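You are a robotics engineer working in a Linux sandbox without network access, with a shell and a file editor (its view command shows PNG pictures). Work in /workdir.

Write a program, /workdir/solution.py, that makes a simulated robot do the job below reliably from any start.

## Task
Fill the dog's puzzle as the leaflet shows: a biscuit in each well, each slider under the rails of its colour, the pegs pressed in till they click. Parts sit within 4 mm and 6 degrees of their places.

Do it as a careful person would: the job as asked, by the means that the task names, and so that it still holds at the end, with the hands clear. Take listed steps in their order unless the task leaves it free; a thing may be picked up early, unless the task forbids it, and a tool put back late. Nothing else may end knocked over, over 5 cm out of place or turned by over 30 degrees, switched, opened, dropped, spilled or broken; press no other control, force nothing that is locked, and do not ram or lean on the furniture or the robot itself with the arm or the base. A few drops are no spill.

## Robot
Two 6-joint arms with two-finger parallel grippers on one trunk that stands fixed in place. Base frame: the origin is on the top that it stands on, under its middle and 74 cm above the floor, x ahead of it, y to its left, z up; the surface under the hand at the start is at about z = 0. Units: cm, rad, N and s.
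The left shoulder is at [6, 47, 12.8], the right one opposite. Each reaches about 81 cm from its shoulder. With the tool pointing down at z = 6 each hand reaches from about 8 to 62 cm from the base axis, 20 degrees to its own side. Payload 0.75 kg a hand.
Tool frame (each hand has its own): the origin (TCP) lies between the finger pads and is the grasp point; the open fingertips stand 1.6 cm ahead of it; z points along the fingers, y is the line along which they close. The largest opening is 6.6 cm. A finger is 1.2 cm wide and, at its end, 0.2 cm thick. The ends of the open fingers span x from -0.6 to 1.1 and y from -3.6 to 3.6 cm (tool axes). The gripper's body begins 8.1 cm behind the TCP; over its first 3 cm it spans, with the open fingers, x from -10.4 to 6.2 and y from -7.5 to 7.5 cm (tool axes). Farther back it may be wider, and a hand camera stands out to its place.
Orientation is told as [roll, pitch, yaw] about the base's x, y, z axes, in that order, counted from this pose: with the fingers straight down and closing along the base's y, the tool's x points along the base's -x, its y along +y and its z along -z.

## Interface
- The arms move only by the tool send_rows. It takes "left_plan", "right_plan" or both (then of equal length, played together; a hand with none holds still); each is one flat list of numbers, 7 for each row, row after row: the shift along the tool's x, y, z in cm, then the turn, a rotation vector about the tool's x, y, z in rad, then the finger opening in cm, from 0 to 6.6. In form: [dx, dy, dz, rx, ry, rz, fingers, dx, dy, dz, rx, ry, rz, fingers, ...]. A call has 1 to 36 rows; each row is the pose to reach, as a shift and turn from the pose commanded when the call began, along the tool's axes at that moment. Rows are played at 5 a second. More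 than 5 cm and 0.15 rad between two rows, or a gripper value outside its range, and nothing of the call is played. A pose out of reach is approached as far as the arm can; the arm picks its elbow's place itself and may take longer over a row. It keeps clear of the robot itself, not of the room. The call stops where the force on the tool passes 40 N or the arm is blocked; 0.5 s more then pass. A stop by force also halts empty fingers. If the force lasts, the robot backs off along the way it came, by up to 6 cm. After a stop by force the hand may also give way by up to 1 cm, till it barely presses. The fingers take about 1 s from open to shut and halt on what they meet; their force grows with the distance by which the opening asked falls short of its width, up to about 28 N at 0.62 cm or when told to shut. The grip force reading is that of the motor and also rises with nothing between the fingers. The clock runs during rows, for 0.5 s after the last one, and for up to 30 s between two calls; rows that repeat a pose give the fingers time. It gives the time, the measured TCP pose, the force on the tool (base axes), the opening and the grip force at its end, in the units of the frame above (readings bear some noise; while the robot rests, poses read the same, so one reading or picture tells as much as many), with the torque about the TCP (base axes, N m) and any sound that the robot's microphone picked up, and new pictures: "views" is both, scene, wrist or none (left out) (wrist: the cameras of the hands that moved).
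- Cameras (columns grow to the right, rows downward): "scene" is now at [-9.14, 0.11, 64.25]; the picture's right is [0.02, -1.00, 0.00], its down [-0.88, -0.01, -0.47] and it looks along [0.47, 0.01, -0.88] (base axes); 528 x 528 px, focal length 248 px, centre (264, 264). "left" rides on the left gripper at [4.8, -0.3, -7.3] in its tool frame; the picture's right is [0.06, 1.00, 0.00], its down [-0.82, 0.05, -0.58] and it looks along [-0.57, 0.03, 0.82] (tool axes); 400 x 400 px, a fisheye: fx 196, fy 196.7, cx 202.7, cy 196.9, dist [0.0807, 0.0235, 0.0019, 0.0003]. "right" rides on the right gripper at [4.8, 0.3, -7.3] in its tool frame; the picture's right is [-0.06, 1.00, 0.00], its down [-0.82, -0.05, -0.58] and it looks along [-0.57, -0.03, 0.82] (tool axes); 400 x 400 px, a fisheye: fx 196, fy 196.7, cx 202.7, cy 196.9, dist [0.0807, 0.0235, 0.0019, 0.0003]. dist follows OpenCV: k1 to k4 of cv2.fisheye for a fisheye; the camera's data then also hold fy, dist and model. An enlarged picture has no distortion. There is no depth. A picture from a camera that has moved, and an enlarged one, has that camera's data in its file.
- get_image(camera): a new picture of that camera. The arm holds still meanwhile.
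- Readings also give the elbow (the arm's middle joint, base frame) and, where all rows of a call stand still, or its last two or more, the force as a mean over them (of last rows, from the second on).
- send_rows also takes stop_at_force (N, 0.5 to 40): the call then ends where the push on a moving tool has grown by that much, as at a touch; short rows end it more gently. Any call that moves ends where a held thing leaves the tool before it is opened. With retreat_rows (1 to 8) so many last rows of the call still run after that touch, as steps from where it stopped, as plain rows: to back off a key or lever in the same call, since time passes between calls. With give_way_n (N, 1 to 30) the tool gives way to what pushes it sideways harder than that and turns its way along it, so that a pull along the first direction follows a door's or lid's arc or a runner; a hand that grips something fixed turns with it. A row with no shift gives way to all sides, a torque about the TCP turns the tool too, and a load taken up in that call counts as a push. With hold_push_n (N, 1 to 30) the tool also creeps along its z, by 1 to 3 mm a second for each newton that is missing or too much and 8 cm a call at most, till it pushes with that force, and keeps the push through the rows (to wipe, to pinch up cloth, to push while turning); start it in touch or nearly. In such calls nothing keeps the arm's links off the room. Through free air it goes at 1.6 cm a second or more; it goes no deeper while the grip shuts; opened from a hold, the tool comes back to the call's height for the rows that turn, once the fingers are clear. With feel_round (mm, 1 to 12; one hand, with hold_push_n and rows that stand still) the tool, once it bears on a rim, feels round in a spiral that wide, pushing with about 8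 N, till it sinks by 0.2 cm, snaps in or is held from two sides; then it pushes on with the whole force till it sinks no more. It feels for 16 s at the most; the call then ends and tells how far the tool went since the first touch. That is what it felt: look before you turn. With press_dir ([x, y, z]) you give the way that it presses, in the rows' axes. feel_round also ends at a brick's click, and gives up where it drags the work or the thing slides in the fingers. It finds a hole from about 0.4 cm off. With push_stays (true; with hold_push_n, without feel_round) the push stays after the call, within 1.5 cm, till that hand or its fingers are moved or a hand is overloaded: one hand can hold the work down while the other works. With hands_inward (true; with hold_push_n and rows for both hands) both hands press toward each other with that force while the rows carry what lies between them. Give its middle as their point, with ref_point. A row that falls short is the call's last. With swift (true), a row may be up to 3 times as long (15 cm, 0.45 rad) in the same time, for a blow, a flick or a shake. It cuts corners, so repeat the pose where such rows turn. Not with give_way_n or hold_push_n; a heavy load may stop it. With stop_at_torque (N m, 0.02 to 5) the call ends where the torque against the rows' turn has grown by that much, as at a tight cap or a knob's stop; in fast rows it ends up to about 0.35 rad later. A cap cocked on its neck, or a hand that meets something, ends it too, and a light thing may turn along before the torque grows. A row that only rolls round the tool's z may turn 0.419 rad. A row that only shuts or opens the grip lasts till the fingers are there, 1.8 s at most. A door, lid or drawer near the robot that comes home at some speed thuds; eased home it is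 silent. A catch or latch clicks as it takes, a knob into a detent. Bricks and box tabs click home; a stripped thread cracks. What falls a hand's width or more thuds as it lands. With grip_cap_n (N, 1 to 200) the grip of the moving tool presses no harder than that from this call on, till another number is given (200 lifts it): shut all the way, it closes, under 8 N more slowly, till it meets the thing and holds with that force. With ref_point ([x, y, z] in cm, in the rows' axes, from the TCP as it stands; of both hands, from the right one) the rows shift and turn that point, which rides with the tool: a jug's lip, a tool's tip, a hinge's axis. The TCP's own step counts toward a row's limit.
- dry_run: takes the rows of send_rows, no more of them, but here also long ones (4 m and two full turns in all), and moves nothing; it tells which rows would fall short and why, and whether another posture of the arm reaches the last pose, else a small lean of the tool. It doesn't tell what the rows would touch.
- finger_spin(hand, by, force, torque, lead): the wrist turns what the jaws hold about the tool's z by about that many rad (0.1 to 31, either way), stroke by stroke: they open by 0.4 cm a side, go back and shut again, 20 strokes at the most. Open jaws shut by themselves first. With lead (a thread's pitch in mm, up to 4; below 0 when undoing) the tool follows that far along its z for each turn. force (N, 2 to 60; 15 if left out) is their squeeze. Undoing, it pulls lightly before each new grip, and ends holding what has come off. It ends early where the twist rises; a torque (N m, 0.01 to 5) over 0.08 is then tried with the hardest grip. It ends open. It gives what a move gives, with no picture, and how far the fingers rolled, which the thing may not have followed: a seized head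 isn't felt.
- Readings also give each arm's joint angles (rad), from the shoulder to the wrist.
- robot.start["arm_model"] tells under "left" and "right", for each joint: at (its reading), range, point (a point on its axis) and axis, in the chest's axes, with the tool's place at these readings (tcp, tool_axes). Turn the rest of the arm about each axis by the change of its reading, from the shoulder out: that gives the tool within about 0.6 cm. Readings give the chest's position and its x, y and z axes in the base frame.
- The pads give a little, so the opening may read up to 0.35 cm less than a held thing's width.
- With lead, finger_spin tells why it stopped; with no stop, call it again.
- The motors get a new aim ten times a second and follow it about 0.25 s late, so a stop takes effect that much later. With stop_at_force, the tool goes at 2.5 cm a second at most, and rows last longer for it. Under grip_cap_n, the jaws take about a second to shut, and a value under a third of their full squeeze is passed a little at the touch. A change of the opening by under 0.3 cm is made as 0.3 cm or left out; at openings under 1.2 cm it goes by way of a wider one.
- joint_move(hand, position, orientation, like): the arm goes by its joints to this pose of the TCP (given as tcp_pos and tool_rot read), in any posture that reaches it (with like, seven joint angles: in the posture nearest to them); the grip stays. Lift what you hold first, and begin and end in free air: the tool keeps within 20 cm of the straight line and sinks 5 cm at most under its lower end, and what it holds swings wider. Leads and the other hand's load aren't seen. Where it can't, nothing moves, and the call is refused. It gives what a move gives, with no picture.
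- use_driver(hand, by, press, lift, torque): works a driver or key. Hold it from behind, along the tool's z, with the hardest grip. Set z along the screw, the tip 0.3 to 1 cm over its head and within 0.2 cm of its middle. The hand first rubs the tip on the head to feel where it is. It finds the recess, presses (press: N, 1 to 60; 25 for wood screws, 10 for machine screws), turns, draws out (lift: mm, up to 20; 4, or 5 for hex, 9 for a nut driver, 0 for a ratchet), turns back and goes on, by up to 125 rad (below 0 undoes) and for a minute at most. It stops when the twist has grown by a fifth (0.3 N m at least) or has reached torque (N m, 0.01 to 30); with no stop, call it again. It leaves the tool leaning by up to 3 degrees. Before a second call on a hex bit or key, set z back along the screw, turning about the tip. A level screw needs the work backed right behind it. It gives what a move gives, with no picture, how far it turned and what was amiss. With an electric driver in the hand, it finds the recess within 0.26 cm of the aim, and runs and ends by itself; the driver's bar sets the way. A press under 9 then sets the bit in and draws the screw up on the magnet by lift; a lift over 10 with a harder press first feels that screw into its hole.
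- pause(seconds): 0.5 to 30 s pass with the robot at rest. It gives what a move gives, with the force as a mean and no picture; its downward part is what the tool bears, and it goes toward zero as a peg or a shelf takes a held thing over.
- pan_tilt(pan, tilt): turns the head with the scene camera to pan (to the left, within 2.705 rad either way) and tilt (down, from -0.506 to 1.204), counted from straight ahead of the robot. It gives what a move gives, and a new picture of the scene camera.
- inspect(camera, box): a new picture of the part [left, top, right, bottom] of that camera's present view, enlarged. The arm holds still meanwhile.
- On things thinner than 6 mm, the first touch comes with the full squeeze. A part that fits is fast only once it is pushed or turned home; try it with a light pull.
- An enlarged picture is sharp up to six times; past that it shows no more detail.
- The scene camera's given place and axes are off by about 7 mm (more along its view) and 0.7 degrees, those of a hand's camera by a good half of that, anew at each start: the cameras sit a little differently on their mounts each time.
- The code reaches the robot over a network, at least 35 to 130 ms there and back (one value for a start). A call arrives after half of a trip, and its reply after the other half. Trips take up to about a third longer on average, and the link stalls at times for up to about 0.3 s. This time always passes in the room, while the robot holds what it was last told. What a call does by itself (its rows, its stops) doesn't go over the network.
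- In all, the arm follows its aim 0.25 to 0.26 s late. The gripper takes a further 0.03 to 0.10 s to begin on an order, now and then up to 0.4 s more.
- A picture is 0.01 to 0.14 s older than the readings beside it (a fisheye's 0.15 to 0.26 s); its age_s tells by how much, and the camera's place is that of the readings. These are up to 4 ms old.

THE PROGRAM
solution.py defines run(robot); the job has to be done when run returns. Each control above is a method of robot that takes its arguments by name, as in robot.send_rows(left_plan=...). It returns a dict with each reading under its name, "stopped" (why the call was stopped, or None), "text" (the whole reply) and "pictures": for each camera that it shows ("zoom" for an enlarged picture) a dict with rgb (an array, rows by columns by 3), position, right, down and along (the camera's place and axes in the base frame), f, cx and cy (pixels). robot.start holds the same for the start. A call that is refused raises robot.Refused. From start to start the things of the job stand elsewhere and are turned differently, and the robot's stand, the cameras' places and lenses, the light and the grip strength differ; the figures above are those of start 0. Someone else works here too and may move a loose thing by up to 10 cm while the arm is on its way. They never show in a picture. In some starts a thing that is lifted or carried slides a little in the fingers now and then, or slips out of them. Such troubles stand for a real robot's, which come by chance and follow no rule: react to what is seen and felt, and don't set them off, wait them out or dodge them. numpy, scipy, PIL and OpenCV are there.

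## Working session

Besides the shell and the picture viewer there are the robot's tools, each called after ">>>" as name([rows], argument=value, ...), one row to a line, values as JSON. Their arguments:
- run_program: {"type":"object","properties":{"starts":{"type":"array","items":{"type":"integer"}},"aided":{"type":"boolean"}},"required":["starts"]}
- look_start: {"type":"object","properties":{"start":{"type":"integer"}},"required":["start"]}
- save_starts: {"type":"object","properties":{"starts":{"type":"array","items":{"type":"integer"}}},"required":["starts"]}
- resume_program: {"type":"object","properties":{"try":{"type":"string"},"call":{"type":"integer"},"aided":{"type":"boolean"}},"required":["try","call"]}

Start 0 reads:
t: 0.0
left_tcp_pos: [39.55, 46.98, 20.4]
left_tool_rot: [0.002, 0.012, 0.002]
left_wrist_force: [0.2, 0.4, -0.1]
left_wrist_torque: [-0.03, -0.02, 0.0]
left_opening: 6.6
left_gripper_force: 0.1
left_joint angles: [0.002, -0.068, 0.0, 1.731, -0.002, 1.491, 0.002]
left_elbow: [9.9, 46.98, 43.1]
right_tcp_pos: [28.78, -30.44, 35.33]
right_tool_rot: [-0.007, 0.007, 0.002]
right_wrist_force: [-0.5, -0.6, -0.1]
right_wrist_torque: [0.01, 0.05, -0.03]
right_opening: 6.6
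right_gripper_force: 0.1
right_joint angles: [0.63, -0.169, 0.0, 1.332, -0.002, 1.99, 0.627]
right_elbow: [6.6, -46.5, 43.41]
chest position: [0.01, -0.01, 12.79]
chest axes: [[1.0, 0.0, 0.0], [0.0, 1.0, 0.0], [0.0, 0.0, 1.0]]
head pan, tilt: [0.016, 1.077]
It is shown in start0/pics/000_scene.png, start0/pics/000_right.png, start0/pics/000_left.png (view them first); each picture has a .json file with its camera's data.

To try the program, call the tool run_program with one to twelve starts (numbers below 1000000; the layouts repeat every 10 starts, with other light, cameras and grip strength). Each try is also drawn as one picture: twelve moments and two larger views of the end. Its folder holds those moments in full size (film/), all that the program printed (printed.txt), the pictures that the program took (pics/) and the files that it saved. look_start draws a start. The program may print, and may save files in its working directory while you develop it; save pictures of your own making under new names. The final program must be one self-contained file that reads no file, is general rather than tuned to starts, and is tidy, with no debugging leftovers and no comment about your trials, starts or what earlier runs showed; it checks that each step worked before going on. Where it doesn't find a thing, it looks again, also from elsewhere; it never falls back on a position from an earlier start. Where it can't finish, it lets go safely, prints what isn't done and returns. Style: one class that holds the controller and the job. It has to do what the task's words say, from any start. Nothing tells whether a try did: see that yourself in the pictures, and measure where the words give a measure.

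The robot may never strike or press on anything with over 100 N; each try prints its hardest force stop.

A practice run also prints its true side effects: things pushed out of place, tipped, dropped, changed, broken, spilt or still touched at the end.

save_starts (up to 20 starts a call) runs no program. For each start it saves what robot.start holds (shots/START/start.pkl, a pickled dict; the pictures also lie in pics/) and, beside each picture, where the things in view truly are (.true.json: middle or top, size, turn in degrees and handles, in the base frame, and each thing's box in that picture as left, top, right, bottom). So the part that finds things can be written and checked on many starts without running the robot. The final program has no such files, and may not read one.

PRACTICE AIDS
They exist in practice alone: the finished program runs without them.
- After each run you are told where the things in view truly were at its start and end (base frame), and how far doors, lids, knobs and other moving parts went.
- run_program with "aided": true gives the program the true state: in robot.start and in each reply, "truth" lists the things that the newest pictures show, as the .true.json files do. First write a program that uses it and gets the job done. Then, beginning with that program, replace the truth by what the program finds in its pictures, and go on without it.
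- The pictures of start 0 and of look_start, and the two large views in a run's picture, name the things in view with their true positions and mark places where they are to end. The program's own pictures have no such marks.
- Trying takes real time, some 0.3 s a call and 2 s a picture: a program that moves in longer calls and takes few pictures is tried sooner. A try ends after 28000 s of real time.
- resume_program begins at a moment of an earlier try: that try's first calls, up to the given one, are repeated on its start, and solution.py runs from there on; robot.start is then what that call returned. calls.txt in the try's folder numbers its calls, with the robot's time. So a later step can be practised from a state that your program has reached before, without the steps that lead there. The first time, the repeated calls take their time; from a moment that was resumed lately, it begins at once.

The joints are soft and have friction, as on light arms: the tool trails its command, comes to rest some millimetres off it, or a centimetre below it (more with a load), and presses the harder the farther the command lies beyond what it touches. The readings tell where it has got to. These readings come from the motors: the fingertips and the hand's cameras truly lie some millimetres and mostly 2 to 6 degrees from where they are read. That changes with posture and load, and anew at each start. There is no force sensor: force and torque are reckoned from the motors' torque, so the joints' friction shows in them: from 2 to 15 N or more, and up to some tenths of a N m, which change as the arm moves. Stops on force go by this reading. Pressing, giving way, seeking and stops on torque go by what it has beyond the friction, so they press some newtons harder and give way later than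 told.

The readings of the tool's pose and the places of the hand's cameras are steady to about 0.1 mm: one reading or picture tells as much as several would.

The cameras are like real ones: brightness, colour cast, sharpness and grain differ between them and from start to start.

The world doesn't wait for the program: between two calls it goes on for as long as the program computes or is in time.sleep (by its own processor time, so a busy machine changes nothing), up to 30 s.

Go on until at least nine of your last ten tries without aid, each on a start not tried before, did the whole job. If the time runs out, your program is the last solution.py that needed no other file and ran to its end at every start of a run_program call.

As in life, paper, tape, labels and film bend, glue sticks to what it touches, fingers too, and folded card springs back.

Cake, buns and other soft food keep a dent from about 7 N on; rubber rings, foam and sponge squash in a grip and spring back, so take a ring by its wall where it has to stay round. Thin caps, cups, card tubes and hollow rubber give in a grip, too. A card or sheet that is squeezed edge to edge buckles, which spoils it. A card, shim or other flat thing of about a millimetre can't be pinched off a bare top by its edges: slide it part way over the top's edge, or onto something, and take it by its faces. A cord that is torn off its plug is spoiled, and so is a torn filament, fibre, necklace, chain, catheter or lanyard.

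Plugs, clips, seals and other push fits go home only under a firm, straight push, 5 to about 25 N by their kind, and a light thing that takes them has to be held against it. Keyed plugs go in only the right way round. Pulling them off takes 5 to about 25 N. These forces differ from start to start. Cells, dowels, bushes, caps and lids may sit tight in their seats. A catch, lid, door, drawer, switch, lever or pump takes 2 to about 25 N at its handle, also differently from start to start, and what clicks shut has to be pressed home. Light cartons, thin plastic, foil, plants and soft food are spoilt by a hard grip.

```bash
cd /workdir; ls -laR . | head -50; cat start0/pics/*.json; nproc; free -g; python3 -c "import cv2, scipy, numpy; print(cv2.__version__, scipy.__version__, numpy.__version__)"
```

```text
.:
total 16
drwxr-xr-x  4 agent agent 4096 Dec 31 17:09 .
drwxr-xr-x 22 root  root  4096 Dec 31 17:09 ..
drwxr-xr-x  2 agent agent 4096 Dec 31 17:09 pics
drwxr-xr-x  3 agent agent 4096 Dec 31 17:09 start0

./pics:
total 8
drwxr-xr-x 2 agent agent 4096 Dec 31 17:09 .
drwxr-xr-x 4 agent agent 4096 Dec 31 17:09 ..

./start0:
total 12
drwxr-xr-x 3 agent agent 4096 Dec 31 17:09 .
drwxr-xr-x 4 agent agent 4096 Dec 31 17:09 ..
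drwxr-xr-x 2 agent agent 4096 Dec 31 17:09 pics

./start0/pics:
total 904
drwxr-xr-x 2 agent agent   4096 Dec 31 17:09 .
drwxr-xr-x 3 agent agent   4096 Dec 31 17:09 ..
-rw-r--r-- 1 agent agent    269 Jan  1  1970 000_left.json
-rw-r--r-- 1 agent agent 226830 Jan  1  1970 000_left.png
-rw-r--r-- 1 agent agent    271 Jan  1  1970 000_right.json
-rw-r--r-- 1 agent agent 246323 Jan  1  1970 000_right.png
-rw-r--r-- 1 agent agent    193 Jan  1  1970 000_scene.json
-rw-r--r-- 1 agent agent 422109 Jan  1  1970 000_scene.png
{"position": [34.83, 46.59, 27.78], "right": [-0.0616, 0.9982, 0.0034], "down": [0.8228, 0.0488, 0.5663], "along": [0.565, 0.0377, -0.8242], "f": 196.0, "cx": 202.7, "cy": 196.9, "fy": 196.7, "dist": [0.0807, 0.0235, 0.0019, 0.0003], "model": "fisheye", "age_s": 0.238}{"position": [24.03, -29.95, 42.7], "right": [0.0575, 0.9983, -0.0058], "down": [0.8201, -0.044, 0.5705], "along": [0.5694, -0.0376, -0.8212], "f": 196.0, "cx": 202.7, "cy": 196.9, "fy": 196.7, "dist": [0.0807, 0.0235, 0.0019, 0.0003], "model": "fisheye", "age_s": 0.185}{"position": [-9.14, 0.11, 64.25], "right": [0.0162, -0.9999, 0.0], "down": [-0.8801, -0.0142, -0.4746], "along": [0.4746, 0.0077, -0.8802], "f": 247.5, "cx": 264.0, "cy": 264.0, "age_s": 0.04}2
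               total        used        free      shared  buff/cache   available
Mem:               3           0           3           0           0           3
Swap:              0           0           0
4.12.0 1.16.1 2.3.5
```

View /workdir/start0/pics/000_scene.png

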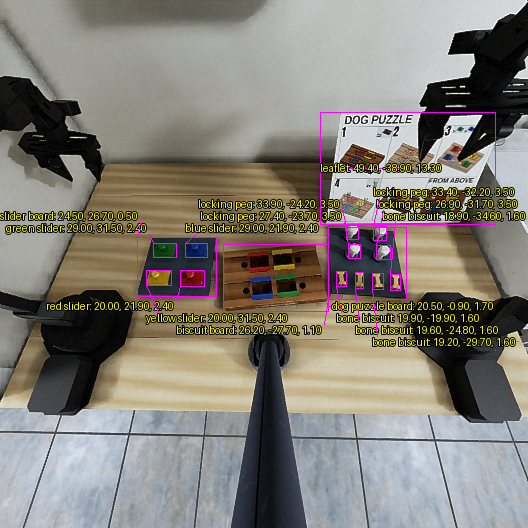

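View /workdir/start0/pics/000_right.png

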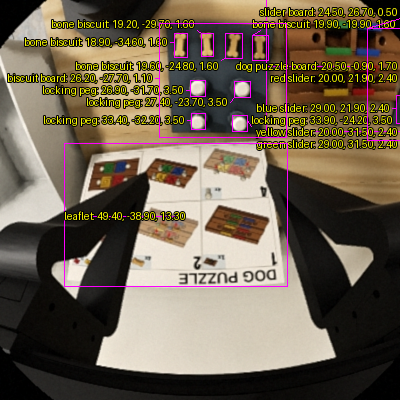

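View /workdir/start0/pics/000_left.png

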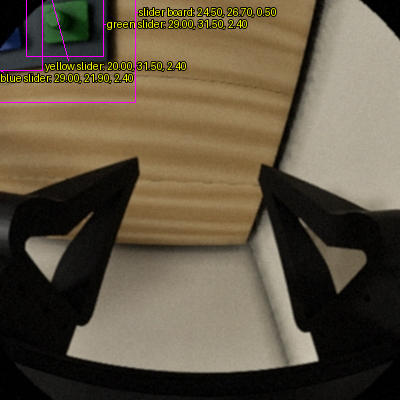

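>>> save_starts(starts=[0,1,2,3,4,5,6,7,8,9])

```text
shots/0: start.pkl, pics/000_scene.true.json, pics/000_right.true.json, pics/000_left.true.json
shots/1: start.pkl, pics/000_scene.true.json, pics/000_right.true.json, pics/000_left.true.json
shots/2: start.pkl, pics/000_scene.true.json, pics/000_right.true.json, pics/000_left.true.json
shots/3: start.pkl, pics/000_scene.true.json, pics/000_right.true.json, pics/000_left.true.json
shots/4: start.pkl, pics/000_scene.true.json, pics/000_right.true.json, pics/000_left.true.json
shots/5: start.pkl, pics/000_scene.true.json, pics/000_right.true.json, pics/000_left.true.json
shots/6: start.pkl, pics/000_scene.true.json, pics/000_right.true.json, pics/000_left.true.json
shots/7: start.pkl, pics/000_scene.true.json, pics/000_right.true.json, pics/000_left.true.json
shots/8: start.pkl, pics/000_scene.true.json, pics/000_right.true.json, pics/000_left.true.json
shots/9: start.pkl, pics/000_scene.true.json, pics/000_right.true.json, pics/000_left.true.json
```

```bash
cd /workdir; cat > solution.py <<'EOF'
from PIL import Image
def run(robot):
    print(robot.start.keys())
    print(robot.start['arm_model'])
    print(robot.start['text'])
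    for i,b in enumerate([[320,110,500,230],[330,120,420,210],[400,120,490,210],[210,225,340,320],[130,225,225,305],[320,220,415,305]]):
        r=robot.inspect(camera='scene',box=b)
        print(r['text'])
        p=r['pictures']['zoom']
        print({k:v for k,v in p.items() if k!='rgb'},p['rgb'].shape)
    for b in [[60,140,290,290],[70,145,170,245],[130,145,230,245],[190,140,290,240],[130,190,230,290],[190,190,290,290],[60,190,160,290]]:
        r=robot.inspect(camera='right',box=b)
        print(r['text'])
        p=r['pictures']['zoom']
        print({k:v for k,v in p.items() if k!='rgb'},p['rgb'].shape)
EOF
```

```text
(no output)
```

>>> run_program(starts=[0], aided=true)

```text
start 0: the program ran to its end; ended at 1 s after 13 calls; force stops 0; side effects: none; picture: runs/002_start0/film.png
truly, at the start (base frame, cm): dog puzzle board middle [20.5, -0.9, 1.7], turned -84.0 degrees; bone biscuit middle [19.9, -19.9, 1.6], turned 1.0 degrees; red slider middle [20.0, 21.9, 2.4], turned -90.0 degrees; bone biscuit middle [19.6, -24.8, 1.6], turned -9.0 degrees; yellow slider middle [20.0, 31.5, 2.4], turned -90.0 degrees; bone biscuit middle [19.2, -29.7, 1.6], turned 1.0 degrees; blue slider middle [29.0, 21.9, 2.4], turned -90.0 degrees; bone biscuit middle [18.9, -34.6, 1.6], turned -9.0 degrees; green slider middle [29.0, 31.5, 2.4], turned -90.0 degrees; locking peg middle [27.4, -23.7, 3.5], turned -94.0 degrees; locking peg middle [26.9, -31.7, 3.5], turned -94.0 degrees; locking peg middle [33.9, -24.2, 3.5], turned -94.0 degrees; locking peg middle [33.4, -32.2, 3.5], turned -94.0 degrees; slider board middle [24.5, 26.7, 0.5], turned -90.0 degrees; leaflet middle [49.4, -38.9, 13.3], turned -89.0 degrees; biscuit board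 middle [26.2, -27.7, 1.1], turned -94.0 degrees
truly, at the end (base frame, cm): dog puzzle board middle [20.5, -0.9, 1.7], turned -84.0 degrees; bone biscuit middle [19.9, -19.9, 1.6], turned 1.0 degrees; red slider middle [20.0, 21.9, 2.4], turned -90.0 degrees; bone biscuit middle [19.6, -24.8, 1.6], turned -9.0 degrees; yellow slider middle [20.0, 31.5, 2.4], turned -90.0 degrees; bone biscuit middle [19.2, -29.7, 1.6], turned 1.0 degrees; blue slider middle [29.0, 21.9, 2.4], turned -90.0 degrees; bone biscuit middle [18.9, -34.6, 1.6], turned -9.0 degrees; green slider middle [29.0, 31.5, 2.4], turned -90.0 degrees; locking peg middle [27.4, -23.7, 3.5], turned -94.0 degrees; locking peg middle [26.9, -31.7, 3.5], turned -94.0 degrees; locking peg middle [33.9, -24.2, 3.5], turned -94.0 degrees; locking peg middle [33.4, -32.2, 3.5], turned -94.0 degrees; slider board middle [24.5, 26.7, 0.5], turned -90.0 degrees; leaflet middle [49.4, -38.9, 13.3], turned -89.0 degrees; biscuit board middle [26.2, -27.7, 1.1], turned -94.0 degrees
wn': array([-0.8801, -0.0142, -0.4746]), 'along': array([ 0.4746,  0.0077, -0.8802]), 'f': 1375.5, 'cx': 744.8, 'cy': 258.4, 'age_s': 0.028} (528, 528, 3)
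5.56 times; it has an f, cx and cy of its own
{'position': array([-9.14,  0.11, 64.25]), 'right': array([ 0.0162, -0.9999,  0.    ]), 'down': array([-0.8801, -0.0142, -0.4746]), 'along': array([ 0.4746,  0.0077, -0.8802]), 'f': 1375.5, 'cx': -311.2, 'cy': 272.3, 'age_s': 0.028} (528, 528, 3)
1.47 times; it has an f, cx and cy of its own
{'position': array([ 24.04, -29.95,  42.71]), 'right': array([ 0.0577,  0.9983, -0.0056]), 'down': array([ 0.8202, -0.0442,  0.5704]), 'along': array([ 0.5692, -0.0375, -0.8213]), 'f': 288.2, 'cx': 256.5, 'cy': 165.4, 'age_s': 0.197} (400, 400, 3)
3.35 times; it has an f, cx and cy of its own
{'position': array([ 24.04, -29.95,  42.71]), 'right': array([ 0.0577,  0.9983, -0.0056]), 'down': array([ 0.8202, -0.0442,  0.5704]), 'along': array([ 0.5692, -0.0375, -0.8213]), 'f': 656.5, 'cx': 510.2, 'cy': 207.2, 'age_s': 0.187} (400, 400, 3)
3.81 times; it has an f, cx and cy of its own
{'position': array([ 24.04, -29.95,  42.71]), 'right': array([ 0.0577,  0.9983, -0.0056]), 'down': array([ 0.8202, -0.0443,  0.5704]), 'along': array([ 0.5692, -0.0375, -0.8213]), 'f': 746.9, 'cx': 292.6, 'cy': 207.7, 'age_s': 0.191} (400, 400, 3)
3.74 times; it has an f, cx and cy of its own
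{'position': array([ 24.04, -29.95,  42.71]), 'right': array([ 0.0577,  0.9983, -0.0056]), 'down': array([ 0.8202, -0.0443,  0.5704]), 'along': array([ 0.5692, -0.0375, -0.8213]), 'f': 733.6, 'cx': 48.5, 'cy': 228.1, 'age_s': 0.202} (400, 400, 3)
3.67 times; it has an f, cx and cy of its own
{'position': array([ 24.04, -29.95,  42.71]), 'right': array([ 0.0577,  0.9983, -0.0056]), 'down': array([ 0.8202, -0.0443,  0.5704]), 'along': array([ 0.5692, -0.0375, -0.8213]), 'f': 719.1, 'cx': 292.9, 'cy': 26.1, 'age_s': 0.189} (400, 400, 3)
3.61 times; it has an f, cx and cy of its own
{'position': array([ 24.04, -29.95,  42.71]), 'right': array([ 0.0578,  0.9983, -0.0056]), 'down': array([ 0.8202, -0.0443,  0.5704]), 'along': array([ 0.5692, -0.0375, -0.8213]), 'f': 706.8, 'cx': 48.4, 'cy': 26.3, 'age_s': 0.179} (400, 400, 3)
3.05 times; it has an f, cx and cy of its own
{'position': array([ 24.04, -29.95,  42.71]), 'right': array([ 0.0578,  0.9983, -0.0055]), 'down': array([ 0.8202, -0.0443,  0.5704]), 'along': array([ 0.5692, -0.0375, -0.8213]), 'f': 596.9, 'cx': 531.4, 'cy': 39.0, 'age_s': 0.18} (400, 400, 3)
```

```bash
cd /workdir; ls -R runs | head -60; head -c 5000 runs/002_start0/printed.txt; cat shots/0/pics/000_scene.true.json
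```

```text
runs:
002_start0

runs/002_start0:
calls.txt
film
film.png
pics
printed.txt
solution.py

runs/002_start0/film:
00_0s.png
01_0s.png
02_0s.png
03_0s.png
04_0s.png
05_0s.png
06_1s.png
07_1s.png
08_1s.png
09_1s.png
10_1s.png
11_1s.png

runs/002_start0/pics:
000_left.json
000_left.png
000_right.json
000_right.png
000_scene.json
000_scene.png
001_zoom.json
001_zoom.png
002_zoom.json
002_zoom.png
003_zoom.json
003_zoom.png
004_zoom.json
004_zoom.png
005_zoom.json
005_zoom.png
006_zoom.json
006_zoom.png
007_zoom.json
007_zoom.png
008_zoom.json
008_zoom.png
009_zoom.json
009_zoom.png
010_zoom.json
010_zoom.png
011_zoom.json
011_zoom.png
012_zoom.json
012_zoom.png
013_zoom.json
013_zoom.png
dict_keys(['stopped', 'text', 't', 'left_tcp_pos', 'left_tool_rot', 'left_wrist_force', 'left_wrist_torque', 'left_opening', 'left_gripper_force', 'left_joint angles', 'left_elbow', 'right_tcp_pos', 'right_tool_rot', 'right_wrist_force', 'right_wrist_torque', 'right_opening', 'right_gripper_force', 'right_joint angles', 'right_elbow', 'chest position', 'chest axes', 'head pan, tilt', 'truth', 'pictures', 'arm_model'])
{'left': {'at': [0.00192, -0.06772, 0.0, 1.73084, -0.00192, 1.49086, 0.00227], 'range': [[-3.05433, 3.05433], [-1.81514, 1.22173], [0.0, 0.0], [0.03491, 3.10669], [-3.05433, 3.05433], [-1.8326, 2.19911], [-3.05433, 3.05433]], 'point': [[6.0, 47.0, -4.8], [6.0, 47.0, 0.0], [6.0, 47.0, 0.0], [9.91, 46.99, 30.34], [29.83, 46.95, 28.49], [39.78, 46.93, 27.57], [39.66, 46.95, 17.1]], 'axis': [[0.0, 0.0, -1.0], [0.002, 1.0, 0.0], [0.0, 0.0, 0.0], [0.002, 1.0, 0.0], [-0.9957, 0.002, 0.0922], [0.0021, 1.0, 0.0018], [0.0124, -0.0019, 0.9999]], 'slides': [False, False, False, False, False, False, False], 'tcp': [39.55, 46.97, 7.6], 'tool_axes': [[-0.9999, -0.001, 0.0116], [-0.001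, 1.0, 0.0019], [-0.0116, 0.0019, -0.9999]]}, 'right': {'at': [0.62989, -0.16965, 0.0, 1.33186, -0.00087, 1.9888, 0.62727], 'range': [[-3.05433, 3.05433], [-1.81514, 1.22173], [0.0, 0.0], [0.03491, 3.10669], [-3.05433, 3.05433], [-1.8326, 2.19911], [-3.05433, 3.05433]], 'point': [[6.0, -47.0, -4.8], [6.0, -47.0, 0.0], [6.0, -47.0, 0.0], [6.65, -46.53, 30.58], [21.48, -35.72, 38.53], [28.89, -30.31, 42.5], [28.82, -30.37, 32.03]], 'axis': [[0.0, 0.0, 1.0], [-0.5891, 0.8081, 0.0], [0.0, 0.0, 0.0], [-0.5891, 0.8081, 0.0], [0.7415, 0.5406, 0.3974], [-0.5888, 0.8083, -0.0008], [-0.0071, -0.0062, -1.0]], 'slides': [False, False, False, False, False, False, False], 'tcp': [28.76, -30.43, 22.53], 'tool_axes': [[-1.0, -0.0016, 0.0063], [-0.0016, 1.0, -0.0062], [-0.0063, -0.0062, -1.0]]}}
t: 0.0
left_tcp_pos: [39.55, 46.98, 20.4]
left_tool_rot: [0.002, 0.012, 0.002]
left_wrist_force: [0.2, 0.4, -0.1]
left_wrist_torque: [-0.03, -0.02, 0.0]
left_opening: 6.6
left_gripper_force: 0.1
left_joint angles: [0.002, -0.068, 0.0, 1.731, -0.002, 1.491, 0.002]
left_elbow: [9.9, 46.98, 43.1]
right_tcp_pos: [28.78, -30.44, 35.33]
right_tool_rot: [-0.007, 0.007, 0.002]
right_wrist_force: [-0.5, -0.6, -0.1]
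right_wrist_torque: [0.01, 0.05, -0.03]
right_opening: 6.6
right_gripper_force: 0.1
right_joint angles: [0.63, -0.169, 0.0, 1.332, -0.002, 1.99, 0.627]
right_elbow: [6.6, -46.5, 43.41]
chest position: [0.01, -0.01, 12.79]
chest axes: [[1.0, 0.0, 0.0], [0.0, 1.0, 0.0], [0.0, 0.0, 1.0]]
head pan, tilt: [0.016, 1.077]
2.93 times; it has an f, cx and cy of its own
{'position': array([-9.14,  0.11, 64.25]), 'right': array([ 0.0162, -0.9999,  0.    ]), 'down': array([-0.8801, -0.0142, -0.4746]), 'along': array([ 0.4746,  0.0077, -0.8802]), 'f': 726.0, 'cx': -164.3, 'cy': 539.7, 'age_s': 0.033} (528, 528, 3)
5.87 times; it has an f, cx and cy of its own
{'position': array([-9.14,  0.11, 64.25]), 'right': array([ 0.0162, -0.9999,  0.    ]), 'down': array([-0.8801, -0.0142, -0.4746]), 'along': array([ 0.4746,  0.0077, -0.8802]), 'f': 1451.9, 'cx': -387.2, 'cy': 844.8, 'age_s': 0.024} (528, 528, 3)
5.87 times; it has an f, cx and cy of its own
{'position': array([-9.14,  0.11, 64.25]), 'right': array([ 0.0162, -0.9999,  0.    ]), 'down': array([-0.8801, -0.0142, -0.4746]), 'along': array([ 0.4746,  0.0077, -0.8802]), 'f': 1451.9, 'cx': -797.9, 'cy': 844.8, 'age_s': 0.024} (528, 528, 3)
4.06 times; it has an f, cx and cy of its own
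{'position': array([-9.14,  0.11, 64.25]), 'right': array([ 0.0162, -0.9999,  0.    ]), 'down': array([-0.8801, -0.0142, -0.4746]), 'along': array([ 0.4746,  0.0077, -0.8802]), 'f': 1005.2, 'cx': 219.3, 'cy': 229.5, 'age_s': 0.038} (528, 528, 3)
5.56 times; it has an f, cx and cy of its own
{'position': array([-9.14,  0.11, 64.25]), 'right': array([ 0.0162, -0.9999,  0.    ]), 'down': array([-0.8801, -0.0142, -0.4746]), 'along': array([ 0.4746,  0.0077, -0.8802]), 'f': 1375.5, 'cx': 744.8, 'cy': 258.4, 'age_s': 0.028} (528, 528, 3)
5.56 times; it has an f, cx and cy of its own
{'position': array([-9.14,  0.11, 64.25]), 'right': array([ 0.0162, -0.9999,  0.    ]), 'down': array([-0.8801, -0.0142, -0.4746]), 'along': array([ 0.4746,  0.0077, -0.8802]), 'f': 1375.5, 'cx': -311.2, 'cy': 272.3, 'age_s': 0.028} (528, 528, 3)
1.47 times; it has an f, cx and cy of its own
{'position': array([ 24.04, -29.95,  42.71]), 'right': array([ 0.0577,  0.9983, -0.0056]), 'down': array([ 0.8202, -0.0442,  0.5704]), 'along': array([ 0.5692, -0.0375, -0.8213]), 'f': 288.2, 'cx': 256.5, 'cy': 165.4, 'age_s': 0.197} (400, 400, 3)
3.35 times; it has an f, cx and cy of its own
{'position': array([ 24.04, -29.95,  42.71]), 'right': array([ 0.0577,  0.9983, -0.0056]), 'down': array([ 0.8202, -0.0442,  0.5704]), 'along': array([ 0.5692, -0.0375, -0.8213]), 'f': 656.5, 'cx': 510.2, 'cy': 207.2, 'age_s': 0.187} (400, 400, 3)
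3.81 times; it has an f, cx and cy of it{"time_s": 0.0, "things": [{"name": "dog puzzle board", "centre": [20.5, -0.9, 1.7], "size": [27.0, 17.0, 3.5], "yaw": -84.0, "tilt": 0, "foot_top_z": [0.0, 3.5], "box": [223, 244, 328, 311]}, {"name": "bone biscuit", "centre": [19.9, -19.9, 1.6], "size": [4.2, 2.0, 1.3], "yaw": 1.0, "tilt": 0, "foot_top_z": [0.9, 2.2], "box": [336, 271, 346, 286]}, {"name": "red slider", "centre": [20.0, 21.9, 2.4], "size": [6.0, 4.6, 3.0], "yaw": -90.0, "tilt": 0, "foot_top_z": [0.9, 3.9], "box": [180, 270, 204, 286]}, {"name": "bone biscuit", "centre": [19.6, -24.8, 1.6], "size": [4.2, 2.0, 1.3], "yaw": -9.0, "tilt": 0, "foot_top_z": [0.9, 2.2], "box": [355, 272, 363, 288]}, {"name": "yellow slider", "centre": [20.0, 31.5, 2.4], "size": [6.0, 4.6, 3.0], "yaw": -90.0, "tilt": 0, "foot_top_z": [0.9, 3.9], "box": [146, 270, 171, 285]}, {"name": "bone biscuit", "centre": [19.2, -29.7, 1.6], "size": [4.2, 2.0, 1.3], "yaw": 1.0, "tilt": 0, "foot_top_z": [0.9, 2.2], "box": [372, 273, 383, 289]}, {"name": "blue slider", "centre": [29.0, 21.9, 2.4], "size": [6.0, 4.6, 3.0], "yaw": -90.0, "tilt": 0, "foot_top_z": [0.9, 3.9], "box": [185, 243, 207, 257]}, {"name": "bone biscuit", "centre": [18.9, -34.6, 1.6], "size": [4.2, 2.0, 1.3], "yaw": -9.0, "tilt": 0, "foot_top_z": [0.9, 2.2], "box": [390, 274, 400, 290]}, {"name": "green slider", "centre": [29.0, 31.5, 2.4], "size": [6.0, 4.6, 3.0], "yaw": -90.0, "tilt": 0, "foot_top_z": [0.9, 3.9], "box": [153, 243, 176, 257]}, {"name": "locking peg", "centre": [27.4, -23.7, 3.5], "size": [2.7, 2.7, 5.2], "yaw": -94.0, "tilt": 0, "foot_top_z": [0.9, 6.1], "box": [348, 244, 360, 258]}, {"name": "locking peg", "centre": [26.9, -31.7, 3.5], "size": [2.7, 2.7, 5.2], "yaw": -94.0, "tilt": 0, "foot_top_z": [0.9, 6.1], "box":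 [376, 245, 390, 259]}, {"name": "locking peg", "centre": [33.9, -24.2, 3.5], "size": [2.7, 2.7, 5.2], "yaw": -94.0, "tilt": 0, "foot_top_z": [0.9, 6.1], "box": [346, 225, 358, 239]}, {"name": "locking peg", "centre": [33.4, -32.2, 3.5], "size": [2.7, 2.7, 5.2], "yaw": -94.0, "tilt": 0, "foot_top_z": [0.9, 6.1], "box": [373, 226, 386, 240]}, {"name": "slider board", "centre": [24.5, 26.7, 0.5], "size": [20.0, 19.0, 0.9], "yaw": -90.0, "tilt": 0, "foot_top_z": [0.0, 0.9], "box": [137, 237, 216, 296]}, {"name": "leaflet", "centre": [49.4, -38.9, 13.3], "size": [42.0, 19.3, 26.5], "yaw": -89.0, "tilt": 0, "foot_top_z": [0.0, 26.5], "box": [320, 112, 495, 224]}, {"name": "biscuit board", "centre": [26.2, -27.7, 1.1], "size": [20.0, 22.0, 2.1], "yaw": -94.0, "tilt": 0, "foot_top_z": [0.0, 2.1], "box": [328, 227, 406, 299]}]}
```

View /workdir/runs/002_start0/pics/001_zoom.png

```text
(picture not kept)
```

View /workdir/runs/002_start0/pics/002_zoom.png

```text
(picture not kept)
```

View /workdir/runs/002_start0/pics/004_zoom.png

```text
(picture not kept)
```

View /workdir/runs/002_start0/pics/005_zoom.png

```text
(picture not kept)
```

View /workdir/runs/002_start0/pics/006_zoom.png

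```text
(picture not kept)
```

View /workdir/runs/002_start0/film.png

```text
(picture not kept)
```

```bash
cd /workdir; python3 -c "
import json,pickle,numpy as np
from PIL import Image
ims=[]
for s in range(10):
    d=pickle.load(open(f'shots/{s}/start.pkl','rb'))
    ims.append(d['pictures']['scene']['rgb'])
    print('---',s,d['left_tcp_pos'],d['right_tcp_pos'],d['head pan, tilt'],d['chest position'],d['pictures']['scene']['position'],d['pictures']['scene']['f'],d['pictures']['left']['f'],d['pictures']['right']['f'])
    for t in json.load(open(f'shots/{s}/pics/000_scene.true.json'))['things']:
        print('   ',t['name'],t['centre'],t['size'],t['yaw'])
ims=[i[80:400] for i in ims]
Image.fromarray(np.vstack([np.hstack(ims[0:3]),np.hstack(ims[3:6])])).save('pics/a.png')
Image.fromarray(np.vstack([np.hstack(ims[6:8]),np.hstack(ims[8:10])])).save('pics/b.png')
"
```

```text
--- 0 [39.55, 46.98, 20.4] [28.78, -30.44, 35.33] [0.016, 1.077] [0.01, -0.01, 12.79] [-9.14  0.11 64.25] 247.5 196.0 196.0
    dog puzzle board [20.5, -0.9, 1.7] [27.0, 17.0, 3.5] -84.0
    bone biscuit [19.9, -19.9, 1.6] [4.2, 2.0, 1.3] 1.0
    red slider [20.0, 21.9, 2.4] [6.0, 4.6, 3.0] -90.0
    bone biscuit [19.6, -24.8, 1.6] [4.2, 2.0, 1.3] -9.0
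    yellow slider [20.0, 31.5, 2.4] [6.0, 4.6, 3.0] -90.0
    bone biscuit [19.2, -29.7, 1.6] [4.2, 2.0, 1.3] 1.0
    blue slider [29.0, 21.9, 2.4] [6.0, 4.6, 3.0] -90.0
    bone biscuit [18.9, -34.6, 1.6] [4.2, 2.0, 1.3] -9.0
    green slider [29.0, 31.5, 2.4] [6.0, 4.6, 3.0] -90.0
    locking peg [27.4, -23.7, 3.5] [2.7, 2.7, 5.2] -94.0
    locking peg [26.9, -31.7, 3.5] [2.7, 2.7, 5.2] -94.0
    locking peg [33.9, -24.2, 3.5] [2.7, 2.7, 5.2] -94.0
    locking peg [33.4, -32.2, 3.5] [2.7, 2.7, 5.2] -94.0
    slider board [24.5, 26.7, 0.5] [20.0, 19.0, 0.9] -90.0
    leaflet [49.4, -38.9, 13.3] [42.0, 19.3, 26.5] -89.0
    biscuit board [26.2, -27.7, 1.1] [20.0, 22.0, 2.1] -94.0
--- 1 [35.28, 3.77, 21.97] [32.98, -25.72, 24.55] [-0.019, 1.079] [-0.0, 0.01, 12.8] [-9.16 -0.14 64.23] 244.2 196.0 196.0
    dog puzzle board [20.7, 0.8, 1.7] [27.0, 17.0, 3.5] -85.0
    bone biscuit [19.1, -19.6, 1.6] [4.2, 2.0, 1.3] 5.0
    red slider [20.0, 21.9, 2.4] [6.0, 4.6, 3.0] -90.0
    bone biscuit [19.1, -24.5, 1.6] [4.2, 2.0, 1.3] -5.0
    yellow slider [20.0, 31.5, 2.4] [6.0, 4.6, 3.0] -90.0
    bone biscuit [19.1, -29.4, 1.6] [4.2, 2.0, 1.3] 5.0
    blue slider [29.0, 21.9, 2.4] [6.0, 4.6, 3.0] -90.0
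    bone biscuit [19.2, -34.3, 1.6] [4.2, 2.0, 1.3] -5.0
    green slider [29.0, 31.5, 2.4] [6.0, 4.6, 3.0] -90.0
    locking peg [26.9, -22.9, 3.5] [2.7, 2.7, 5.2] -90.0
    locking peg [27.0, -30.9, 3.5] [2.7, 2.7, 5.2] -90.0
    locking peg [33.4, -22.8, 3.5] [2.7, 2.7, 5.2] -90.0
    locking peg [33.5, -30.8, 3.5] [2.7, 2.7, 5.2] -90.0
    biscuit board [25.9, -26.9, 1.1] [20.0, 22.0, 2.1] -90.0
    leaflet [51.1, -39.6, 13.3] [42.0, 19.3, 26.5] -93.0
    slider board [24.5, 26.7, 0.5] [20.0, 19.0, 0.9] -90.0
--- 2 [29.04, 0.01, 21.92] [30.49, -28.65, 33.98] [-0.024, 1.044] [0.0, 0.0, 12.8] [-8.9  -0.18 64.47] 238.1 196.0 196.0
    dog puzzle board [25.5, 0.5, 1.7] [27.0, 17.0, 3.5] -96.0
    bone biscuit [20.1, -19.9, 1.6] [4.2, 2.0, 1.3] -2.0
    red slider [20.0, 21.9, 2.4] [6.0, 4.6, 3.0] -90.0
    bone biscuit [19.5, -24.7, 1.6] [4.2, 2.0, 1.3] -12.0
    yellow slider [20.0, 31.5, 2.4] [6.0, 4.6, 3.0] -90.0
    bone biscuit [19.0, -29.6, 1.6] [4.2, 2.0, 1.3] -2.0
    blue slider [29.0, 21.9, 2.4] [6.0, 4.6, 3.0] -90.0
    bone biscuit [18.4, -34.5, 1.6] [4.2, 2.0, 1.3] -12.0
    green slider [29.0, 31.5, 2.4] [6.0, 4.6, 3.0] -90.0
    locking peg [27.5, -24.0, 3.5] [2.7, 2.7, 5.2] -97.0
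    locking peg [26.5, -32.0, 3.5] [2.7, 2.7, 5.2] -97.0
    locking peg [33.9, -24.8, 3.5] [2.7, 2.7, 5.2] -97.0
    locking peg [33.0, -32.7, 3.5] [2.7, 2.7, 5.2] -97.0
    biscuit board [26.0, -27.9, 1.1] [20.0, 22.0, 2.1] -97.0
    slider board [24.5, 26.7, 0.5] [20.0, 19.0, 0.9] -90.0
    leaflet [52.8, -39.2, 13.3] [42.0, 19.3, 26.5] -88.0
--- 3 [39.68, 47.05, 27.54] [29.78, -33.07, 27.89] [-0.033, 1.201] [0.01, 0.01, 12.79] [-10.12  -0.19  63.45] 220.9 196.0 196.0
    dog puzzle board [15.8, -1.0, 1.7] [27.0, 17.0, 3.5] -88.0
    bone biscuit [15.6, -20.2, 1.6] [4.2, 2.0, 1.3] 5.0
    red slider [15.0, 21.9, 2.4] [6.0, 4.6, 3.0] -90.0
    bone biscuit [15.6, -25.1, 1.6] [4.2, 2.0, 1.3] -5.0
    yellow slider [15.0, 31.5, 2.4] [6.0, 4.6, 3.0] -90.0
    bone biscuit [15.6, -30.0, 1.6] [4.2, 2.0, 1.3] 5.0
    blue slider [24.0, 21.9, 2.4] [6.0, 4.6, 3.0] -90.0
    bone biscuit [15.7, -34.9, 1.6] [4.2, 2.0, 1.3] -5.0
    green slider [24.0, 31.5, 2.4] [6.0, 4.6, 3.0] -90.0
    locking peg [23.4, -23.4, 3.5] [2.7, 2.7, 5.2] -90.0
    locking peg [23.4, -31.4, 3.5] [2.7, 2.7, 5.2] -90.0
    locking peg [29.9, -23.4, 3.5] [2.7, 2.7, 5.2] -90.0
    locking peg [29.9, -31.4, 3.5] [2.7, 2.7, 5.2] -90.0
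    leaflet [45.2, -37.5, 13.3] [42.0, 19.3, 26.5] -90.0
    biscuit board [22.4, -27.4, 1.1] [20.0, 22.0, 2.1] -90.0
    slider board [19.5, 26.7, 0.5] [20.0, 19.0, 0.9] -90.0
--- 4 [39.54, 47.07, 20.42] [27.54, -31.47, 33.0] [0.072, 1.176] [0.0, 0.02, 12.8] [-9.93  0.43 63.6 ] 196.9 196.0 196.0
    dog puzzle board [25.3, -0.1, 1.7] [27.0, 17.0, 3.5] -95.0
    bone biscuit [21.3, -20.1, 1.6] [4.2, 2.0, 1.3] -1.0
    red slider [20.0, 21.9, 2.4] [6.0, 4.6, 3.0] -90.0
    bone biscuit [20.7, -25.0, 1.6] [4.2, 2.0, 1.3] -11.0
    yellow slider [20.0, 31.5, 2.4] [6.0, 4.6, 3.0] -90.0
    bone biscuit [20.2, -29.9, 1.6] [4.2, 2.0, 1.3] -1.0
    blue slider [29.0, 21.9, 2.4] [6.0, 4.6, 3.0] -90.0
    bone biscuit [19.7, -34.7, 1.6] [4.2, 2.0, 1.3] -11.0
    green slider [29.0, 31.5, 2.4] [6.0, 4.6, 3.0] -90.0
    locking peg [28.7, -24.2, 3.5] [2.7, 2.7, 5.2] -96.0
    locking peg [27.8, -32.2, 3.5] [2.7, 2.7, 5.2] -96.0
    locking peg [35.1, -24.9, 3.5] [2.7, 2.7, 5.2] -96.0
    locking peg [34.3, -32.9, 3.5] [2.7, 2.7, 5.2] -96.0
    slider board [24.5, 26.7, 0.5] [20.0, 19.0, 0.9] -90.0
    biscuit board [27.2, -28.1, 1.1] [20.0, 22.0, 2.1] -96.0
    leaflet [52.9, -39.1, 13.3] [42.0, 19.3, 26.5] -97.0
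--- 5 [35.22, 4.1, 21.92] [40.95, -39.31, 27.2] [0.037, 0.997] [0.0, 0.02, 12.79] [-8.57  0.28 64.82] 206.0 196.0 196.0
    dog puzzle board [20.0, 0.3, 1.7] [27.0, 17.0, 3.5] -88.0
    bone biscuit [21.0, -20.2, 1.6] [4.2, 2.0, 1.3] 0.0
    red slider [18.4, 23.1, 2.4] [6.0, 4.6, 3.0] -97.0
    bone biscuit [20.6, -25.1, 1.6] [4.2, 2.0, 1.3] -10.0
    yellow slider [19.6, 32.6, 2.4] [6.0, 4.6, 3.0] -97.0
    bone biscuit [20.2, -30.0, 1.6] [4.2, 2.0, 1.3] 0.0
    blue slider [27.3, 22.0, 2.4] [6.0, 4.6, 3.0] -97.0
    bone biscuit [19.8, -34.9, 1.6] [4.2, 2.0, 1.3] -10.0
    green slider [28.5, 31.5, 2.4] [6.0, 4.6, 3.0] -97.0
    locking peg [28.5, -24.2, 3.5] [2.7, 2.7, 5.2] -95.0
    locking peg [27.9, -32.1, 3.5] [2.7, 2.7, 5.2] -95.0
    locking peg [35.0, -24.7, 3.5] [2.7, 2.7, 5.2] -95.0
    locking peg [34.3, -32.7, 3.5] [2.7, 2.7, 5.2] -95.0
    leaflet [55.4, -39.1, 13.3] [42.0, 19.3, 26.5] -87.0
    biscuit board [27.2, -28.1, 1.1] [20.0, 22.0, 2.1] -95.0
    slider board [23.5, 27.3, 0.5] [20.0, 19.0, 0.9] -97.0
--- 6 [28.93, 2.02, 22.08] [34.73, -40.3, 31.65] [-0.003, 1.066] [0.0, 0.01, 12.8] [-9.070e+00 -2.000e-02  6.432e+01] 228.6 196.0 196.0
    dog puzzle board [20.2, -0.2, 1.7] [27.0, 17.0, 3.5] -81.0
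    bone biscuit [20.9, -20.0, 1.6] [4.2, 2.0, 1.3] -3.0
    red slider [20.0, 21.9, 2.4] [6.0, 4.6, 3.0] -90.0
    bone biscuit [20.3, -24.9, 1.6] [4.2, 2.0, 1.3] -13.0
    yellow slider [20.0, 31.5, 2.4] [6.0, 4.6, 3.0] -90.0
    bone biscuit [19.6, -29.7, 1.6] [4.2, 2.0, 1.3] -3.0
    blue slider [29.0, 21.9, 2.4] [6.0, 4.6, 3.0] -90.0
    bone biscuit [18.9, -34.6, 1.6] [4.2, 2.0, 1.3] -13.0
    green slider [29.0, 31.5, 2.4] [6.0, 4.6, 3.0] -90.0
    locking peg [28.2, -24.4, 3.5] [2.7, 2.7, 5.2] -98.0
    locking peg [27.1, -32.3, 3.5] [2.7, 2.7, 5.2] -98.0
    locking peg [34.7, -25.2, 3.5] [2.7, 2.7, 5.2] -98.0
    locking peg [33.6, -33.2, 3.5] [2.7, 2.7, 5.2] -98.0
    leaflet [55.8, -39.5, 13.3] [42.0, 19.3, 26.5] -88.0
    slider board [24.5, 26.7, 0.5] [20.0, 19.0, 0.9] -90.0
    biscuit board [26.7, -28.2, 1.1] [20.0, 22.0, 2.1] -98.0
--- 7 [28.96, 1.88, 21.99] [34.0, -24.41, 25.29] [0.017, 1.117] [-0.01, 0.0, 12.81] [-9.46  0.12 63.97] 253.6 196.0 196.0
    dog puzzle board [25.2, 1.7, 1.7] [27.0, 17.0, 3.5] -90.0
    bone biscuit [20.7, -18.9, 1.6] [4.2, 2.0, 1.3] 0.0
    red slider [20.0, 21.9, 2.4] [6.0, 4.6, 3.0] -90.0
    bone biscuit [20.3, -23.7, 1.6] [4.2, 2.0, 1.3] -10.0
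    yellow slider [20.0, 31.5, 2.4] [6.0, 4.6, 3.0] -90.0
    bone biscuit [19.8, -28.6, 1.6] [4.2, 2.0, 1.3] 0.0
    blue slider [29.0, 21.9, 2.4] [6.0, 4.6, 3.0] -90.0
    bone biscuit [19.4, -33.5, 1.6] [4.2, 2.0, 1.3] -10.0
    green slider [29.0, 31.5, 2.4] [6.0, 4.6, 3.0] -90.0
    locking peg [28.2, -22.8, 3.5] [2.7, 2.7, 5.2] -95.0
    locking peg [27.4, -30.8, 3.5] [2.7, 2.7, 5.2] -95.0
    locking peg [34.6, -23.4, 3.5] [2.7, 2.7, 5.2] -95.0
    locking peg [33.9, -31.4, 3.5] [2.7, 2.7, 5.2] -95.0
    biscuit board [26.8, -26.7, 1.1] [20.0, 22.0, 2.1] -95.0
    leaflet [51.4, -39.6, 13.3] [42.0, 19.3, 26.5] -93.0
    slider board [24.5, 26.7, 0.5] [20.0, 19.0, 0.9] -90.0
--- 8 [35.21, 4.02, 21.96] [33.91, -33.14, 30.07] [0.019, 1.049] [-0.01, -0.01, 12.81] [-8.94  0.14 64.44] 260.9 196.0 196.0
    dog puzzle board [21.5, 0.3, 1.7] [27.0, 17.0, 3.5] -96.0
    bone biscuit [18.5, -20.5, 1.6] [4.2, 2.0, 1.3] 8.0
    red slider [19.1, 22.9, 2.4] [6.0, 4.6, 3.0] -94.0
    bone biscuit [18.7, -25.4, 1.6] [4.2, 2.0, 1.3] -2.0
    yellow slider [19.8, 32.4, 2.4] [6.0, 4.6, 3.0] -94.0
    bone biscuit [18.9, -30.3, 1.6] [4.2, 2.0, 1.3] 8.0
    blue slider [28.1, 22.2, 2.4] [6.0, 4.6, 3.0] -94.0
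    bone biscuit [19.1, -35.2, 1.6] [4.2, 2.0, 1.3] -2.0
    green slider [28.8, 31.8, 2.4] [6.0, 4.6, 3.0] -94.0
    locking peg [26.4, -23.4, 3.5] [2.7, 2.7, 5.2] -87.0
    locking peg [26.8, -31.4, 3.5] [2.7, 2.7, 5.2] -87.0
    locking peg [32.9, -23.2, 3.5] [2.7, 2.7, 5.2] -87.0
    locking peg [33.3, -31.1, 3.5] [2.7, 2.7, 5.2] -87.0
    leaflet [51.8, -37.9, 13.3] [42.0, 19.3, 26.5] -84.0
    biscuit board [25.6, -27.5, 1.1] [20.0, 22.0, 2.1] -87.0
    slider board [23.9, 27.3, 0.5] [20.0, 19.0, 0.9] -94.0
--- 9 [39.57, 47.02, 20.46] [33.39, -45.47, 34.02] [-0.103, 1.187] [-0.02, 0.01, 12.81] [-10.05  -0.62  63.53] 258.2 196.0 196.0
    dog puzzle board [22.7, -5.4, 1.7] [27.0, 17.0, 3.5] -94.0
    bone biscuit [19.9, -24.9, 1.6] [4.2, 2.0, 1.3] 5.0
    red slider [20.0, 16.9, 2.4] [6.0, 4.6, 3.0] -90.0
    bone biscuit [19.9, -29.8, 1.6] [4.2, 2.0, 1.3] -5.0
    yellow slider [20.0, 26.5, 2.4] [6.0, 4.6, 3.0] -90.0
    bone biscuit [19.9, -34.7, 1.6] [4.2, 2.0, 1.3] 5.0
    blue slider [29.0, 16.9, 2.4] [6.0, 4.6, 3.0] -90.0
    bone biscuit [19.9, -39.6, 1.6] [4.2, 2.0, 1.3] -5.0
    green slider [29.0, 26.5, 2.4] [6.0, 4.6, 3.0] -90.0
    locking peg [27.7, -28.2, 3.5] [2.7, 2.7, 5.2] -90.0
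    locking peg [27.7, -36.2, 3.5] [2.7, 2.7, 5.2] -90.0
    locking peg [34.2, -28.2, 3.5] [2.7, 2.7, 5.2] -90.0
    locking peg [34.2, -36.2, 3.5] [2.7, 2.7, 5.2] -90.0
    leaflet [53.4, -42.6, 13.3] [42.0, 19.3, 26.5] -93.0
    slider board [24.5, 21.7, 0.5] [20.0, 19.0, 0.9] -90.0
    biscuit board [26.7, -32.2, 1.1] [20.0, 22.0, 2.1] -90.0
```

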